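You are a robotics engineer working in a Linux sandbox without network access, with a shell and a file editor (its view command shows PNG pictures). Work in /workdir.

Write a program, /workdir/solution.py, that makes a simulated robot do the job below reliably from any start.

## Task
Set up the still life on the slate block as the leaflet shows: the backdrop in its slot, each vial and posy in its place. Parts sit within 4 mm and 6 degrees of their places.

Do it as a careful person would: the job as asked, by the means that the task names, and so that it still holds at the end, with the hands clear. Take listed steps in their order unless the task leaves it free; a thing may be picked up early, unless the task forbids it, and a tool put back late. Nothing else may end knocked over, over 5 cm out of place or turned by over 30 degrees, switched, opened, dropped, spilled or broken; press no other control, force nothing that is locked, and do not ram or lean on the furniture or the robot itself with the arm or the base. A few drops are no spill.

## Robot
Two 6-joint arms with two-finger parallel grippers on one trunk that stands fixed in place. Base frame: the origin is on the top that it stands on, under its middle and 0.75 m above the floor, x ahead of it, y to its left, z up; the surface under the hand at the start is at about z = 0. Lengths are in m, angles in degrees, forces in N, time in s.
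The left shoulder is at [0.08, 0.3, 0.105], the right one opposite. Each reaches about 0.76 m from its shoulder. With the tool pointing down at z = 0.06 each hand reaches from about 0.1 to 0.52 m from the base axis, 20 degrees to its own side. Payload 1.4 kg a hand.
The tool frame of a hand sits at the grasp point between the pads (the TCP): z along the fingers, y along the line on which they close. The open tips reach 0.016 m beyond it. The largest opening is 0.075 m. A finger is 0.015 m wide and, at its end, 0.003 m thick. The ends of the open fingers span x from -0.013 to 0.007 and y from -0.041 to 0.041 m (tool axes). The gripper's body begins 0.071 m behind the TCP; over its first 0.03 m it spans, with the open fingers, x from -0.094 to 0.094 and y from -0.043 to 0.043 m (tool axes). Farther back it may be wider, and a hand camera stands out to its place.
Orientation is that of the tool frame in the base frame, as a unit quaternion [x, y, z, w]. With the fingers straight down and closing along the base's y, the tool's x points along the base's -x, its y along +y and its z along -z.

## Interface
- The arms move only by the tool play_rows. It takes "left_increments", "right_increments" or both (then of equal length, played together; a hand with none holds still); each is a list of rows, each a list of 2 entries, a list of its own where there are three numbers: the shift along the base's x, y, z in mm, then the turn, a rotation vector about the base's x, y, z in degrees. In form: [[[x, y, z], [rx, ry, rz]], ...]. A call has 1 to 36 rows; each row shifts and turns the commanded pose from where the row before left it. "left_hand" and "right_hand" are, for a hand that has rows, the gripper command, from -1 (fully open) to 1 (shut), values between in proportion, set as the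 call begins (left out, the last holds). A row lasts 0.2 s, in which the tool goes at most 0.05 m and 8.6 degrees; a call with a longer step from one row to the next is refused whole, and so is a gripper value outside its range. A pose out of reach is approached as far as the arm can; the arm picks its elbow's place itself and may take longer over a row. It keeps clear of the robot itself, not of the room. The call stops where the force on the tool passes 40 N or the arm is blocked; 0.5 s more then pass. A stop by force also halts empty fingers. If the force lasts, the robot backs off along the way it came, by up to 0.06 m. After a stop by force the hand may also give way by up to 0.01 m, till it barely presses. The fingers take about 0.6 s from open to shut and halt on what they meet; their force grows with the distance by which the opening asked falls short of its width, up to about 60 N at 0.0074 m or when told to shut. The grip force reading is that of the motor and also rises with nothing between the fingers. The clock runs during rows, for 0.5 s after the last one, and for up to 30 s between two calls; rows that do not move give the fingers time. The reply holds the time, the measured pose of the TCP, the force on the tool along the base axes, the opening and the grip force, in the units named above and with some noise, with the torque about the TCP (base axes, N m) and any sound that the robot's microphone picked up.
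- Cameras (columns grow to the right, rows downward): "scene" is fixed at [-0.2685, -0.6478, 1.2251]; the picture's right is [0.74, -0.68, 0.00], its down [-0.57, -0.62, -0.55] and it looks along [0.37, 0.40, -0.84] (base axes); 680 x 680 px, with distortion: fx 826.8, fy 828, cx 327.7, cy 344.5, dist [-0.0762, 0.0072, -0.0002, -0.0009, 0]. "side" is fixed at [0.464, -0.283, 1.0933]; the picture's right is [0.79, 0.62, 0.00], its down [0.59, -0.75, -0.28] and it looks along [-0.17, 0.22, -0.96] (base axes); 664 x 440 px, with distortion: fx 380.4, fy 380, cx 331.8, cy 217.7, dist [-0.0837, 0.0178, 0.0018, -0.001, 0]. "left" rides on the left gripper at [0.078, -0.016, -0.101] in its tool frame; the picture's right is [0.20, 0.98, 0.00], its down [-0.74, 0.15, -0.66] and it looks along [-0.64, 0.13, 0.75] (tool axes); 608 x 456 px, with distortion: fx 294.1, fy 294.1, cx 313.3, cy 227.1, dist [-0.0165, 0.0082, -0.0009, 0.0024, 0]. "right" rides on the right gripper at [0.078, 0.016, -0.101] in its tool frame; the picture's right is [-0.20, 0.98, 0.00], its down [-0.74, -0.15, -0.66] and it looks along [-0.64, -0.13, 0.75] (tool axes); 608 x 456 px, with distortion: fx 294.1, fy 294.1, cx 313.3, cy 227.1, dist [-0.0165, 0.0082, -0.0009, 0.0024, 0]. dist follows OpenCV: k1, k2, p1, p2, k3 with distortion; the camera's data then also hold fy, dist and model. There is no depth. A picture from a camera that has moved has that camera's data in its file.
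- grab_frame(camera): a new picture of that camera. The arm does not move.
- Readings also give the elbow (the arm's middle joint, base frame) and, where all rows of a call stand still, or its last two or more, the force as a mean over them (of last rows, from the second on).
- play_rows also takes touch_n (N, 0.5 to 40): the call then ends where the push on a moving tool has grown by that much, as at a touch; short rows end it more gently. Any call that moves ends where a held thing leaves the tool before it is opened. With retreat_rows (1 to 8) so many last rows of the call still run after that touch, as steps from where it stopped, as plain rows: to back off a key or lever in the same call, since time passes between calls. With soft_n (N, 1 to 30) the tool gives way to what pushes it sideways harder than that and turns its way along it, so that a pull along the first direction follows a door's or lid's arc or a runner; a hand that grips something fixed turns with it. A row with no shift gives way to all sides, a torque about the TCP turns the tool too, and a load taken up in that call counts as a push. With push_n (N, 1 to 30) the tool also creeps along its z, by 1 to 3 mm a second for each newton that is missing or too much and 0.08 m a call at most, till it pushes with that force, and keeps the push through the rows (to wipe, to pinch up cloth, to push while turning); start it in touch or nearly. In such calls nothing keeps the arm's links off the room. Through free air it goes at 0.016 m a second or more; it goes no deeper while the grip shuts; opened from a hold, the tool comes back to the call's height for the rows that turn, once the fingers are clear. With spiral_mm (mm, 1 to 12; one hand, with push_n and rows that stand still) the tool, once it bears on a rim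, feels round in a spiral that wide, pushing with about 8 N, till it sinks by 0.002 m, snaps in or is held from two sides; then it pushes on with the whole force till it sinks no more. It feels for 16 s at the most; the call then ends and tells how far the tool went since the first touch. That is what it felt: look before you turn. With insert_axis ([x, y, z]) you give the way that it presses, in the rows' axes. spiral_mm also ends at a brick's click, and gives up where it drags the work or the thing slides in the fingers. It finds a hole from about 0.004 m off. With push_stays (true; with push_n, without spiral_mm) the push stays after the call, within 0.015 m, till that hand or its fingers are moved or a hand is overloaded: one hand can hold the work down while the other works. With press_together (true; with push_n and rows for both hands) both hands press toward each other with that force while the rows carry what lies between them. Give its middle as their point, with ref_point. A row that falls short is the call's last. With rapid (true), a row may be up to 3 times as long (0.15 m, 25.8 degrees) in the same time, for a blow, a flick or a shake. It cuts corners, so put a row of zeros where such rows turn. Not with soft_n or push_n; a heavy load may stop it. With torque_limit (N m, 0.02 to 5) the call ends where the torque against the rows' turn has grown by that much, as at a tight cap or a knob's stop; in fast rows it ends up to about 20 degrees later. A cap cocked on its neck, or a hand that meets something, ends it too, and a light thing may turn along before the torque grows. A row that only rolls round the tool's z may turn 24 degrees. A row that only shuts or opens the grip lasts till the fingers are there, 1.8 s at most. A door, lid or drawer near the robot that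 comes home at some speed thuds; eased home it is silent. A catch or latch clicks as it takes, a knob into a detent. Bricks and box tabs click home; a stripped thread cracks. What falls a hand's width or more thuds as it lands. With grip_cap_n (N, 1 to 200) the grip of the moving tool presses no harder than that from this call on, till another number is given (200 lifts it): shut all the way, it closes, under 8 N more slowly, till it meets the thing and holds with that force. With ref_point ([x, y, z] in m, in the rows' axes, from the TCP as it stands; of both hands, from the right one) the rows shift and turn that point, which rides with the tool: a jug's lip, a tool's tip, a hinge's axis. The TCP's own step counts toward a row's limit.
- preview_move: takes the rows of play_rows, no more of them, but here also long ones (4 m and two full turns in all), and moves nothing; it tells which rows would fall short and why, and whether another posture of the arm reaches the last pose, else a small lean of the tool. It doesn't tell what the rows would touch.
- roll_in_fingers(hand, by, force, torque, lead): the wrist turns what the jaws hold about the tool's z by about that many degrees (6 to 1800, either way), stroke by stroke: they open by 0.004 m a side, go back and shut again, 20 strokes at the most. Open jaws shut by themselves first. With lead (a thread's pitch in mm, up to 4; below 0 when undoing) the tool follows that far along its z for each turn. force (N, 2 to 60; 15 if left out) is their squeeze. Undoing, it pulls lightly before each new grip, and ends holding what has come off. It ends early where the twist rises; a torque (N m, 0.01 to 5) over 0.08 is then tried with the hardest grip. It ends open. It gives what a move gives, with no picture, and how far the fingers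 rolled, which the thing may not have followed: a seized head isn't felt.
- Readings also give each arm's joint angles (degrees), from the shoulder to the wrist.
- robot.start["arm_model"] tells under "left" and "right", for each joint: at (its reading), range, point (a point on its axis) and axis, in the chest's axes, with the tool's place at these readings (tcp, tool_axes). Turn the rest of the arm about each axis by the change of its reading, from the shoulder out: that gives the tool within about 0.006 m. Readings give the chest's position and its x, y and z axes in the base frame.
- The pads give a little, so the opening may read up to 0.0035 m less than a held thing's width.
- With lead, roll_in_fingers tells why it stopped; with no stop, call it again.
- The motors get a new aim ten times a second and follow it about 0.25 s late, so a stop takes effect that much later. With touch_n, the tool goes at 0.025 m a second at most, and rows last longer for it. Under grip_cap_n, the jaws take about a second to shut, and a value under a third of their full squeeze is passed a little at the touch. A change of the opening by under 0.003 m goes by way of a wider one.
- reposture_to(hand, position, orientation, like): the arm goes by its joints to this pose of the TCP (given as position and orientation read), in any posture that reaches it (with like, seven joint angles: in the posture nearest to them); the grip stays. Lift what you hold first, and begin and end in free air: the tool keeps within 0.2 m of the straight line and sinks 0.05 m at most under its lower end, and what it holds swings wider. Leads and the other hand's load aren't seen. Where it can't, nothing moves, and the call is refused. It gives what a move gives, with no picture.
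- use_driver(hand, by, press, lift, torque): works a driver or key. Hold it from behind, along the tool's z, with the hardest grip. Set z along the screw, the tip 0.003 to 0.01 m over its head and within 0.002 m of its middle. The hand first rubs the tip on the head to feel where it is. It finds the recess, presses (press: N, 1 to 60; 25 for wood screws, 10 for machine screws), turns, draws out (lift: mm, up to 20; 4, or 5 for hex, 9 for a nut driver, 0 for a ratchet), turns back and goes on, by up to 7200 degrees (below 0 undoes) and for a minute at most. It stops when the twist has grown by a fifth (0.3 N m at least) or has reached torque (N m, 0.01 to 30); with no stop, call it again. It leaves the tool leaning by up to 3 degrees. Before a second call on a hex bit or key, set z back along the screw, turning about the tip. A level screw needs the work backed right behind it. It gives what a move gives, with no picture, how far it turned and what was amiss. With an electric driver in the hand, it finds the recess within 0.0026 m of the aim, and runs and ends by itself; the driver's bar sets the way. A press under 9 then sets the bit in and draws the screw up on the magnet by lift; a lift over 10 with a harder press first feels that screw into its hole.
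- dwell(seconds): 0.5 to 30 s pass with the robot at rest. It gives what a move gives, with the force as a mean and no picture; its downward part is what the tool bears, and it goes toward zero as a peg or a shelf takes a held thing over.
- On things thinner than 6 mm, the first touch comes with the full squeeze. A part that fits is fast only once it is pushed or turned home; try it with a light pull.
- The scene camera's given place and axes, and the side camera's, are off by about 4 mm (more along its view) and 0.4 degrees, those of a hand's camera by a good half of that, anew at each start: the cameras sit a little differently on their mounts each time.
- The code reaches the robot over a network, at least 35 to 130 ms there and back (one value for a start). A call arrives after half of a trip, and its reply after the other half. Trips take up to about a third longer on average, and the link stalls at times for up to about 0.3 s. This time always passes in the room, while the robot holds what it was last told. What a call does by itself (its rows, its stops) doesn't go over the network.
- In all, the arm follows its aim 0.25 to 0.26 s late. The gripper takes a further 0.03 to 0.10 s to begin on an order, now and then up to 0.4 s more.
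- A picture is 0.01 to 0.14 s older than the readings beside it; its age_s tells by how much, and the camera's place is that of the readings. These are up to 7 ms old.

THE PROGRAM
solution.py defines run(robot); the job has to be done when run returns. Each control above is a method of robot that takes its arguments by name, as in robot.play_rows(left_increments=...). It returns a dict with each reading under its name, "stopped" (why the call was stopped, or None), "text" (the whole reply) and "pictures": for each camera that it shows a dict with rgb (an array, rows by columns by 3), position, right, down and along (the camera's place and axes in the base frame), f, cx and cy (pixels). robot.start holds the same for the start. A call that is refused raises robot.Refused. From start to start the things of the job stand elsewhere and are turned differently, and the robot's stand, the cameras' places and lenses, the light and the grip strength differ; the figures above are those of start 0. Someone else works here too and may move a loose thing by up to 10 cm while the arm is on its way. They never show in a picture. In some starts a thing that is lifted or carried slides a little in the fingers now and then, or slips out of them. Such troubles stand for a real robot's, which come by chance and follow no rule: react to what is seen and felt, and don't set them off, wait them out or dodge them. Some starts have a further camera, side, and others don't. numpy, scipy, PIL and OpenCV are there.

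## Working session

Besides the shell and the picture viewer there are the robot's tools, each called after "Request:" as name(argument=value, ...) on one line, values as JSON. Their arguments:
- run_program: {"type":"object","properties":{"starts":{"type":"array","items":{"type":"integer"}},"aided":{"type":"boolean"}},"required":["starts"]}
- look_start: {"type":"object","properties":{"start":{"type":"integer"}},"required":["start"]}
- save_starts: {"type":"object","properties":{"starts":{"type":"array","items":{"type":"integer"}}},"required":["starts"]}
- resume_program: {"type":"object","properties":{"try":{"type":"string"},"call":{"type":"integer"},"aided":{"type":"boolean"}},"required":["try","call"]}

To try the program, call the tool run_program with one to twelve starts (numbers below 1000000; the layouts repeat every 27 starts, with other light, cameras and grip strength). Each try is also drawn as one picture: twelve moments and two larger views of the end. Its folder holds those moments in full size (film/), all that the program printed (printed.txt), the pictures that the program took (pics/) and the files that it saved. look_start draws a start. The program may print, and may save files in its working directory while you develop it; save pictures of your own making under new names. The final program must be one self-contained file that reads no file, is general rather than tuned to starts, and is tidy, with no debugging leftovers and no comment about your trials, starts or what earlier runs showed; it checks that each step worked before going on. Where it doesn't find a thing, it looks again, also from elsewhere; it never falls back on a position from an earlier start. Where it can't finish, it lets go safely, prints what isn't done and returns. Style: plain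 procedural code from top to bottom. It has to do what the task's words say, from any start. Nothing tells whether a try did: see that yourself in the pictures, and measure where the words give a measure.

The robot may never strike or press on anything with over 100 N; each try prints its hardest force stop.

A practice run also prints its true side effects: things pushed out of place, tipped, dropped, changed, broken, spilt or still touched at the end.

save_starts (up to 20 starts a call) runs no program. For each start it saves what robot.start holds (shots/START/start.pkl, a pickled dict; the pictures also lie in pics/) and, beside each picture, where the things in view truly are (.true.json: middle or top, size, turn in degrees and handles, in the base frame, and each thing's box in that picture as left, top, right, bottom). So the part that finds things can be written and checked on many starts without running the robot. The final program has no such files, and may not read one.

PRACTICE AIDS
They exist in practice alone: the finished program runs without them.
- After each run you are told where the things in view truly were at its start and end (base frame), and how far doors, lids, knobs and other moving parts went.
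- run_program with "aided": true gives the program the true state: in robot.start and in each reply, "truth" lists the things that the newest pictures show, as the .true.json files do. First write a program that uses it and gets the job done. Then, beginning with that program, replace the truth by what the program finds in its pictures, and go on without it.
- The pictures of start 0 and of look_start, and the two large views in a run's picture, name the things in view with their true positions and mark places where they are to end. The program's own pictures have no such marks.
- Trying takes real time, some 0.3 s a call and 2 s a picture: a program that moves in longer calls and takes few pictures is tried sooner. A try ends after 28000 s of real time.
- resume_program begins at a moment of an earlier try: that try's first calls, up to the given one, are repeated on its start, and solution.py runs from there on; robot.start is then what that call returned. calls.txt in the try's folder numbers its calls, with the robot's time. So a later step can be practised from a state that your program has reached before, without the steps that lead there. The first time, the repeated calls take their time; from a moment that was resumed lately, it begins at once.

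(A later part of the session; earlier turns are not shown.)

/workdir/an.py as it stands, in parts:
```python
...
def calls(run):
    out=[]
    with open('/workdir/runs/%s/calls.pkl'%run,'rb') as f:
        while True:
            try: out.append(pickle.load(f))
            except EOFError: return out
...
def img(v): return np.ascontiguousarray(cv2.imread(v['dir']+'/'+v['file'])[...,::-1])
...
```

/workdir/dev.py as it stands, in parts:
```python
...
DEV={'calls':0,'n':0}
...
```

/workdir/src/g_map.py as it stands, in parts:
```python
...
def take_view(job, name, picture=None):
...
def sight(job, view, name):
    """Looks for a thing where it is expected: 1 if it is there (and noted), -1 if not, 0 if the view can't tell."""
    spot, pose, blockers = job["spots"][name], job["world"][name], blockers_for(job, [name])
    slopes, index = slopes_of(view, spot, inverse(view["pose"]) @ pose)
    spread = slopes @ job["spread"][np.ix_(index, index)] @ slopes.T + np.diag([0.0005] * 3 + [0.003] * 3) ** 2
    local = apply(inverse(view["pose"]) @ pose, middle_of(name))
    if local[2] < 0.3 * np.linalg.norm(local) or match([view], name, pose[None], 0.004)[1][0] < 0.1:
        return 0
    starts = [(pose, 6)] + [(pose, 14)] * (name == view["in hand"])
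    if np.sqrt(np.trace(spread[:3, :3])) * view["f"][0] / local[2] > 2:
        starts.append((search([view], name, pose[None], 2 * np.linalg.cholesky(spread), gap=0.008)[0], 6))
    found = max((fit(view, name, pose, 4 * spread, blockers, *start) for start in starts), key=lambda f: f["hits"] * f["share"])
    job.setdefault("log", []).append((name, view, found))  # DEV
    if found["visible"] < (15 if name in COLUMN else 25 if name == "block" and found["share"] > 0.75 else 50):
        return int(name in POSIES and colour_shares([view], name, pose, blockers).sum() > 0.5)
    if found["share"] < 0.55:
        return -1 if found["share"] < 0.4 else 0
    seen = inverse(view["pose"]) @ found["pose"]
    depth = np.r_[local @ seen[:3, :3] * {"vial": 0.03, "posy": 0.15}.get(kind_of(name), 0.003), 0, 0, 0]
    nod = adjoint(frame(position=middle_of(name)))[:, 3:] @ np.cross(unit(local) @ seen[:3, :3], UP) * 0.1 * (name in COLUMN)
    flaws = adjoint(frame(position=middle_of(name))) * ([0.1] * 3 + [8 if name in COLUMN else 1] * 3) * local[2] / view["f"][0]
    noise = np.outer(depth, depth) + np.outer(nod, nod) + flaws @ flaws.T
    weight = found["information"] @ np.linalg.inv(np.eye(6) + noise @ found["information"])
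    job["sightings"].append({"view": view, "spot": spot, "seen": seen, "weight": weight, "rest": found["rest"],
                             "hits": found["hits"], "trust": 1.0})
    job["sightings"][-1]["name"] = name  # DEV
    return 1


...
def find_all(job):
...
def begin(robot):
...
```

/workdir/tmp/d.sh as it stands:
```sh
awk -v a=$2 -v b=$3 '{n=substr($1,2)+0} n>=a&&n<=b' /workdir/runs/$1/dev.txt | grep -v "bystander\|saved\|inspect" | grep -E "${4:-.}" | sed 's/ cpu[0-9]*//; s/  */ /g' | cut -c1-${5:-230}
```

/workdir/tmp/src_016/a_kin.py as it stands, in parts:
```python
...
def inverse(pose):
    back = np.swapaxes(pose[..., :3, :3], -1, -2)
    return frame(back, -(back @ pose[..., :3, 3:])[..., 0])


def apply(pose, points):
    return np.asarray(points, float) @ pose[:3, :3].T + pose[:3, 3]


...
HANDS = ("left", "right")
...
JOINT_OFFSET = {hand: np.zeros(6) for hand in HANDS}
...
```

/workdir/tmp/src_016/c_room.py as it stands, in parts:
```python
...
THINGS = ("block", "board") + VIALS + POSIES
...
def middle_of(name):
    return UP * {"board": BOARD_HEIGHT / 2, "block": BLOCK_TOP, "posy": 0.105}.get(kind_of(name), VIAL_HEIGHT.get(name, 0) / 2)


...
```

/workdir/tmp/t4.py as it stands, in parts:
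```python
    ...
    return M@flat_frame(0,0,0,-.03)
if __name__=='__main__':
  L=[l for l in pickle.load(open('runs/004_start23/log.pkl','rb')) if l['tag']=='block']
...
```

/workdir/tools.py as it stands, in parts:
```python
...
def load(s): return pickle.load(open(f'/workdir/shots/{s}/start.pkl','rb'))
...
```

```bash
cd /workdir && python - <<'E'
import pickle,numpy as np
np.set_printoptions(suppress=True,linewidth=200)
A=pickle.load(open('/workdir/tmp/dev24.pkl','rb')); last=set()
for r,h,k,b,e,t,w in A:
    if h=='right' and (b[4]<-20 and b[5]<-95 or r=='016_start30' and abs(b[5])>95) and (r,k//8) not in last: last.add((r,k//8)); print(r,k,b.round(),e[3:].round(1),round(t,2),w)
E
python - <<'E'
exec(open('/workdir/an.py').read())
C={k:(kind,kw,o) for k,kind,kw,o in calls('016_start30')}
for k in (105,137,352,353,360): print(k,[l for l in C[k][2]['text'].split('\n') if 'right_joint' in l or 'allow' in l])
E
```

```text
013_start0 43 [ 84. -22.  61.  47. -65. -96.] [0.5 0.7 0.3] 0.05 0.0298
013_start0 150 [ 59.  28.  -3.  60. -29. -98.] [-0.2  0.5  0.3] 0.05 0.0422
013_start0 152 [  55.   30.    2.   50.  -29. -102.] [ 0.1  0.2 -0.1] 0.06 0.0422
013_start10 48 [  56.   15.  -11.   83.  -22. -111.] [-0.3  0.5 -0.1] 0.05 0.0301
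013_start10 176 [ 86. -36.   3.  47. -66. -96.] [1.2 1.8 2.4] 0.11 0.0189
013_start10 184 [  57.   11.   31.   27.  -43. -111.] [-0.3 -1.4 -0.1] 0.04 0.0189
013_start10 192 [  58.   15.   27.   33.  -43. -110.] [-0.1 -0.7  0.3] 0.04 0.0189
013_start10 200 [  55.    6.   33.   25.  -37. -111.] [1.  0.1 0.1] 0.05 0.0189
013_start10 208 [  63.   12.   24.   44.  -43. -103.] [-0.6  0.2 -0.3] 0.04 0.0339
013_start11 270 [  47.  -24.   61.   36.  -42. -115.] [0.3 0.  0. ] 0.05 0.0182
013_start11 275 [  49.  -13.   54.   45.  -43. -113.] [-0.3  0.5  0.2] 0.04 0.0182
013_start11 280 [  47.  -24.   61.   36.  -42. -114.] [ 0.2 -0.   0.2] 0.04 0.0182
013_start11 288 [  47.  -24.   62.   34.  -42. -115.] [0.2 0.1 0.1] 0.03 0.0182
013_start11 296 [  56.  -19.   69.   23.  -55. -107.] [-2.4 -3.8  0.1] 0.34 0.0182
013_start11 304 [ 60. -24.  58.  49. -45. -98.] [-0.3  0.4 -0.6] 0.04 0.0423
013_start2 52 [  35.    7.   56.  -20.  -69. -103.] [-0.6 -0.2 -0.2] 0.03 0.0304
013_start4 41 [  86.  -30.   55.   37.  -42. -102.] [0.4 0.1 0.5] 0.07 0.0297
013_start6 43 [ 111.  -30.   22.   68.  -55. -108.] [0.2 0.6 0.4] 0.09 0.0304
013_start6 204 [ 73.   1.  43.  42. -44. -97.] [ 0.2  0.6 -0.1] 0.03 0.0422
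013_start6 208 [  65.    6.   48.   24.  -43. -107.] [-0.2 -0.  -0.1] 0.03 0.0253
013_start9 48 [  73.  -22.   54.   47.  -45. -100.] [-0.3  0.3  0.5] 0.04 0.0307
014_start0 42 [ 49. -43.  75.   8. -33. -99.] [-0.1  0.6  0.2] 0.02 0.0298
014_start1 44 [  87.  -13.    7.   79.  -28. -110.] [ 0.2  0.3 -0.1] 0.02 0.0302
014_start1 54 [  34.   -1.   76.  -61.  -40. -110.] [1.5 0.5 0.5] 0.04 0.0302
014_start1 58 [ 104.  -58.   71.   29.  -58. -105.] [0.8 0.4 0.5] 0.11 0.0302
014_start11 43 [  88.  -20.   56.   46.  -49. -113.] [ 0.1  0.3 -0.1] 0.02 0.0297
014_start26 45 [  90.   19.   -2.   62.  -39. -112.] [0.  0.3 0.3] 0.05 0.0297
014_start6 45 [ 54.   7.  15.  78. -42. -99.] [-0.2 -0.1  0.2] 0.02 0.0304
014_start6 282 [  35.  -31.   14.   69.  -22. -100.] [-0.   0.7  0. ] 0.02 0.0202
014_start6 349 [  67.  -18.   39.   35.  -36. -101.] [-0.1  0.3  0.5] 0.03 0.0422
014_start6 353 [ 73.   2.  42.  41. -44. -97.] [0.3 0.6 0. ] 0.02 0.0422
014_start6 360 [  65.    6.   47.   24.  -43. -107.] [0.  0.  0.2] 0.02 0.019
016_start28 43 [  92.  -42.   53.   70.  -50. -106.] [-0.2  0.3  0.6] 0.03 0.0306
016_start30 13 [ 70. -25.  -4.  88.   2.  97.] [-1.1 -0.1  1.1] 0.06 0.0304
016_start30 17 [ 35. -25.  -4.  90.   3.  95.] [ 1.1  0.4 -0.5] 0.06 0.0304
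016_start30 58 [ -17.  -43.   73.    8.   55. -107.] [ 0.3 -0.5  0.6] 0.07 0.0304
016_start30 75 [-26. -30.  21.  78.  17. 112.] [ 0.2  0.1 -0.4] 0.04 0.0304
016_start30 105 [ 80.  -0.  50.  25. -75. -98.] [ 2.8  0.3 13.1] 0.62 0.0304
016_start30 122 [  5.  -2. -13.  76.  33. 108.] [ 0.4 -0.  -0.5] 0.08 0.0304
016_start30 137 [  87.   -5.    1.   86.  -34. -110.] [-0.2  0.5  4.7] 0.31 0.0304
016_start30 163 [-36.  -4.  60.   3.  74. 106.] [ 1.5 -0.7 -0.5] 0.03 0.0304
016_start30 171 [ 56. -24.  66.   1. -63. 109.] [2.1 0.1 0.5] 0.07 0.0304
016_start30 269 [  79.    2.   46.   32.  -45. -104.] [ 0.6 -0.3  0.4] 0.03 0.0421
016_start30 272 [  79.    1.   46.   32.  -44. -105.] [ 0.1 -0.2 -0.3] 0.05 0.0421
016_start30 353 [  44.  -28.   73.   31.  -43. -104.] [ 0.5 -0.1  8.4] 0.44 0.0422
016_start30 360 [  44.  -33.   68.   40.  -43. -104.] [-0.1  0.   1.7] 0.13 0.0186
016_start30 370 [  1.  19.  23.  28.  43. 109.] [ 1.  -0.1 -0.5] 0.01 0.0185
016_start30 376 [  1.  26.  18.  34.  43. 109.] [ 0.5 -0.9 -0.1] 0.08 0.0185
016_start30 386 [ -4.  22.  14.  46.  44. 102.] [-0.2 -0.2  0.2] 0.04 0.0325
016_start30 432 [   2.   29.   -6.   55.  -32. -109.] [-0.5  0.6 -0.2] 0.06 0.0324
016_start30 440 [   7.   39.  -13.   53.  -28. -113.] [-0.5  0.2 -0.2] 0.05 0.0324
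016_start30 491 [ 56.  18. -14.  81.  48.  96.] [ 0.2 -0.  -0.3] 0.04 0.0058
016_start30 563 [  -1.  -18.   46.   62.   -2. -109.] [-0.1  0.2  0.3] 0.04 0.0058
016_start30 568 [  -2.  -17.   51.   55.   -3. -109.] [ 0.6 -0.   0.3] 0.1 0.0058
016_start30 602 [  59.   29.  -26.   79.  -37. -103.] [-0.1 -0.3 -0.1] 0.05 0.0056
016_start30 671 [-17.  41.  -9.  83.  60. 100.] [ 0.3 -0.1  0.2] 0.05 0.0236
016_start33 43 [  90.  -39.   53.   69.  -51. -100.] [0.2 0.3 1.3] 0.06 0.0302
016_start33 173 [ 76.   8.   1.  59. -25. -96.] [0.4 0.2 0.5] 0.06 0.0423
016_start33 177 [ 83.  17.   5.  63. -29. -98.] [0.3 0.1 0.3] 0.05 0.0423
016_start33 184 [  79.   19.   12.   51.  -29. -103.] [ 0.2 -0.1  0.2] 0.06 0.0184
016_start33 383 [ 72.   9.  -3.  78. -37. -98.] [0.2 0.7 0.3] 0.04 0.0054
016_start34 513 [ 17.   1.  37.  55. -39. -96.] [ 0.1 -0.2 -0.2] 0.05 0.0236
016_start35 454 [  52.   19.   12.   73.  -37. -108.] [ 0.2  0.6 -0.3] 0.04 0.0203
016_start51 21 [   1.    8.  -20.   66.  -23. -107.] [0.2 0.2 0.2] 0.05 0.0303
016_start51 262 [  60.   29.   -7.   62.  -28. -103.] [0.1 0.4 0.2] 0.06 0.0422
016_start51 266 [  57.   32.   -2.   51.  -28. -107.] [0.3 0.1 0.1] 0.04 0.0422
016_start52 41 [  72.  -22.   77.    1.  -68. -111.] [-0.2  0.3  0.1] 0.05 0.0301
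017_start34 41 [  96.  -66.   72.   29.  -37. -113.] [1.1 0.1 0.6] 0.06 0.0296
017_start35 44 [  74.  -41.   55.   56.  -46. -104.] [0.  0.4 0.1] 0.04 0.0302
018_start55 42 [ 107.  -39.   59.   59.  -58. -102.] [0.1 0.5 0.5] 0.05 0.0303
018_start60 43 [  75.  -34.   59.   54.  -57. -102.] [-0.5  0.4 -0.4] 0.06 0.0301
018_start62 44 [  63.  -51.   69.   31.  -36. -109.] [ 0.2  0.8 -0.2] 0.06 0.0295
018_start79 56 [ 76. -45.  65.  30. -64. -98.] [0.1 0.  0.5] 0.04 0.0304
018_start79 66 [  30.   51.  -42.   67.  -42. -110.] [ 0.4  0.  -0.1] 0.02 0.0304
105 ['right_joint angles: [80.1, -0.5, 0.0, 139.1, 16.2, 167.4, -96.4]', "right joints allow a turn about the tool's z of: [240.0, -10.0]"]
137 ['right_joint angles: [86.6, -5.4, 0.0, 89.8, 76.7, 126.3, -107.9]', "right joints allow a turn about the tool's z of: [240.0, 0.0]"]
352 ['right_joint angles: [58.7, -30.2, 0.0, 152.8, 45.9, 137.8, -90.1]', "right joints allow a turn about the tool's z of: [240.0, -20.0]"]
353 ['right_joint angles: [43.5, -28.9, 0.0, 161.4, 21.5, 135.6, -102.2]', "right joints allow a turn about the tool's z of: [250.0, 0.0]"]
360 ['right_joint angles: [43.4, -33.6, 0.0, 156.7, 30.7, 135.5, -102.2]', "right joints allow a turn about the tool's z of: [240.0, -10.0]"]
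```

```bash
cd /workdir && cat > tmp/t26.py <<'E'
# replay of the survey: t26.py RUN...
exec(open('/workdir/an.py').read())
class Stop(Exception): pass
def replay(run,side=True):
    ref,a,off,dev=pickle.load(open(glob.glob('/workdir/runs/%s/job_*cal.pkl'%run)[0],'rb')); C=calls(run)
    pic=lambda v:dict(rgb=img(v),right=v['read'][:3,0],down=v['read'][:3,1],along=v['read'][:3,2],position=v['read'][:3,3],f=v['f'][0],fy=v['f'][1],cx=v['c'][0],cy=v['c'][1],dist=v['dist'])
    V=[v for v in dev['views'] if v['call']<=20 and (side or v['name']!='side')]
    class R: start=dict(C[0][3],pictures={v['name']:pic(v) for v in V if v['call']==0})
    job=begin(R); DEV['views']=[]; DEV['truth']=None
    for v in V:
        job['q'],job['width']=dict(v['robot'][0]),dict(v['robot'][1])
        if v['name'] in HANDS: job['trend'][v['name']]=v['trend']
        take_view(job,v['name'],pic(v))
    job['world']['unseen']=np.eye(4); t=time.process_time(); ok=find_all(job)
    W=job['world']; rel=lambda W,n: apply(inverse(W['block'])@W[n],middle_of(n))
    print(run,ok,*[np.degrees(JOINT_OFFSET[h]-off[h])[3:].round(1) for h in HANDS],[round(1000*np.linalg.norm(rel(W,n)-rel(ref['world'],n))) if n in W else n for n in THINGS[1:]],
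      ['%d/%d'%(sum(n['trust']>.3 for n in job['sightings'] if n['view']['name']==h),sum(n['view']['name']==h for n in job['sightings'])) for h in HANDS],'cpu %.0f'%(time.process_time()-t))
    return job
log=lambda *a:None
if __name__=='__main__':
    side='noside' not in sys.argv
    for d in sorted(sum((glob.glob('/workdir/runs/%s/job_*cal.pkl'%a) for a in sys.argv[1:]),[])): replay(d.split('/')[3],side)
E
python tmp/t26.py '016*'; sh tmp/d.sh 016_start28 335 400 . 200;  sh tmp/d.sh 016_start51 0 104 . 150
```

```text
016_start28 True [ 0.3  0.3 -0.1] [ 0.8 -0.5  0.2] [1, 0, 0, 0, 2, 5, 3] ['9/9', '11/11'] cpu 26
016_start30 False [ 0.5  0.2 -0. ] [-3.2  1.8 -3. ] [1, 1, 0, 'green', 2, 1, 2] ['8/8', '9/10'] cpu 21
016_start31 True [0.6 0.2 0.1] [ 0.7 -0.8  0.2] [0, 0, 0, 1, 1, 2, 3] ['10/11', '12/12'] cpu 16
016_start33 True [ 0.1  0.1 -0. ] [ 0.9 -0.2 -0.1] [0, 0, 0, 0, 1, 4, 6] ['9/10', '14/15'] cpu 15
016_start34 True [0.8 0.3 0.2] [-0.  -0.5  0.3] [0, 0, 0, 0, 1, 4, 2] ['8/8', '13/13'] cpu 17
016_start35 True [ 1.   0.5 -0.4] [ 0.6 -0.7  0.2] [1, 1, 1, 1, 4, 1, 0] ['11/11', '14/14'] cpu 19
016_start51 False [0.7 1.5 0.2] [ 1.  -0.4  0. ] ['board', 'blue', 1, 0, 1, 4, 3] ['6/6', '9/9'] cpu 18
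016_start52 True [0.1 0.6 0.4] [ 0.8 -0.9  0.5] [1, 0, 1, 0, 3, 3, 4] ['10/10', '14/14'] cpu 17
[337 713s] REVIEW yellow 3 [ 1.4 0.5 -0. ] true [1. 1.3 0. ] tilt 0
[337 713s] PLAN teal 0.01 right (-6,102,100) [ 0.19 -0.42 0.01]
[352 749s] gripped teal change [-0.1 0. 0. -0. -0. -0. ] width 0.0047 miss [ 0.3 -1. 0.2 -0. -0. 0. ]
[361 762s] measured teal 3 in tool [ 0.29 0.34 1.63 0.03 -0.51 0.26] sd [7.92 0.79 5.23 0.68 3.09 0.5 ] chi 0.6 true err [-2.6 2. -2.6] tilt 84.9/85
[361 762s] firm [ 0.03 0.53 0.14 0.03 -0.07 0.33] true err [-2.4 2.2 -1.1] tilt 85.3/85
[363 770s] down [ 0.2 0.3 0.4 -0. 0.2 0.1] true err [-3.2 2.5 -0.6] tilt 85.2/85
[373 784s] confirmed teal true err [-1.9 0.8 -0.4] tilt 85.5/85
[373 784s] PLAN teal 0.009 left (4,109,-42) None
[375 792s] TROUBLE the left arm has no clear way ['work_on', 'bring', 'reach_and_grip', 'approach', 'clear_way']
[376 814s] PLAN teal 0.009 left (4,109,-42) None
[377 817s] TROUBLE the left arm has no clear way ['work_on', 'bring', 'reach_and_grip', 'approach', 'clear_way']
[378 838s] PLAN teal 0.011 right (6,103,-95) [ 0.34 -0.25 0.01]
[391 861s] gripped teal change [ 0. 0.6 0.1 0.2 -0. 0.2] width 0.0065 miss [ 0.4 -0.3 -0.3 -0.1 0.1 0. ]
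[400 871s] measured teal 3 in tool [0. 0. 0. 0. 0. 0.] sd [8. 1. 8. 0.69 5.73 0.69] chi 0.0 true err [-0.7 -0.7 -0.8] tilt 85.1/85
[400 871s] firm [0. 0. 0. 0. 0. 0.] true err [-0.7 -0.7 -0.8] tilt 85.1/85
[20 30s] try block [ 273. -244. 0.] [0. 0. 1.] [1, 1, 1, 1, 1, 1] 851
[20 30s] try board [254. 38. 6.] [-0.01 -0. 1. ] [1, 1, 1, 1, 1, 1, 0, 1, 1, 1, 1, 0] 1169
[20 30s] try blue [387. 10. 0.] [0. 0. 1.] [0, -1, 0, 0, -1, 1, 0, 0, 0, -1, 0, 0] 10
[20 30s] try orange [113. 128. 0.] [0. 0. 1.] [1, 1, 1, 1, 1, 0, 0, 1, 1, 1, 0, 0] 432
[20 30s] try green [245. -85. 0.] [0. 0. 1.] [1, -1, 1, 1, -1, 0, 0, 1, 1, -1, 1, 0] 177
[20 30s] try yellow [ 360. -340. 20.] [ 0.54 -0.84 0. ] [1, 1, 1, 1, 1, 0, 0, 0, 1, 1, 0, 1] 482
[20 30s] try teal [ 477. -265. 20.] [ 0.55 -0.83 0. ] [1, 1, 1, 1, 1, 0, 0, 0, 0, 1, 1, 1] 477
[20 30s] try pink [ 419. -302. 20.] [ 0.55 -0.84 0. ] [1, 1, 1, 1, 1, 0, 0, 0, 0, 1, 0, 1] 421
[27 64s] try blue [389. 9. 0.] [0. 0. 1.] [0, -1, 0, 0, -1, 1, 0, 0, 0, -1, 0, 0, 0, 0, 0, -1] 8
[37 88s] try blue [388. 9. 0.] [0. 0. 1.] [0, -1, 0, 0, -1, 1, 0, 0, 0, -1, 0, 0, 0, 0, 0, -1, 0, 0, 0, 0, 0, -1] 7
[49 134s] try blue [389. 8. 0.] [0. 0. 1.] [0, -1, 0, 0, -1, 1, 0, 0, 0, -1, 0, 0, 0, 0, 0, -1, 0, 0, 0, 0, 0, -1, 1, 0, 0, 1, 0, -1] 36
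[53 152s] try blue [389. 8. 0.] [0. 0. 1.] [0, -1, 0, 0, -1, 1, 0, 0, 0, -1, 0, 0, 0, 0, 0, -1, 0, 0, 0, 0, 0, -1, 1, 0, 0, 1, 0, -1, 0, 0, -1] 32
[64 190s] try blue [391. 8. 0.] [0. 0. 1.] [0, 1, 0, 0, 1, 1, 0, 0, 0, 1, 0, 0, 0, 0, 0, 1, 0, 0, 0, 0, 0, 1, 1, 0, -1, 1, 0, 1, 0, 0, 1, 1, 1, 0, 0, 
[104 344s] PLAN board 0.01 left (0,210,40) None
```

```bash
cd /workdir && ls && wc -l src/*.py
```

```text
an.py
build.py
dev.py
ed.py
fake.py
pics
runs
shots
solution.py
src
start0
tmp
tools.py
   143 src/a_kin.py
    53 src/b_cam.py
   181 src/c_room.py
   408 src/d_see.py
   278 src/e_plan.py
   226 src/f_move.py
   361 src/g_map.py
   387 src/h_hand.py
   172 src/i_run.py
  2209 total
```

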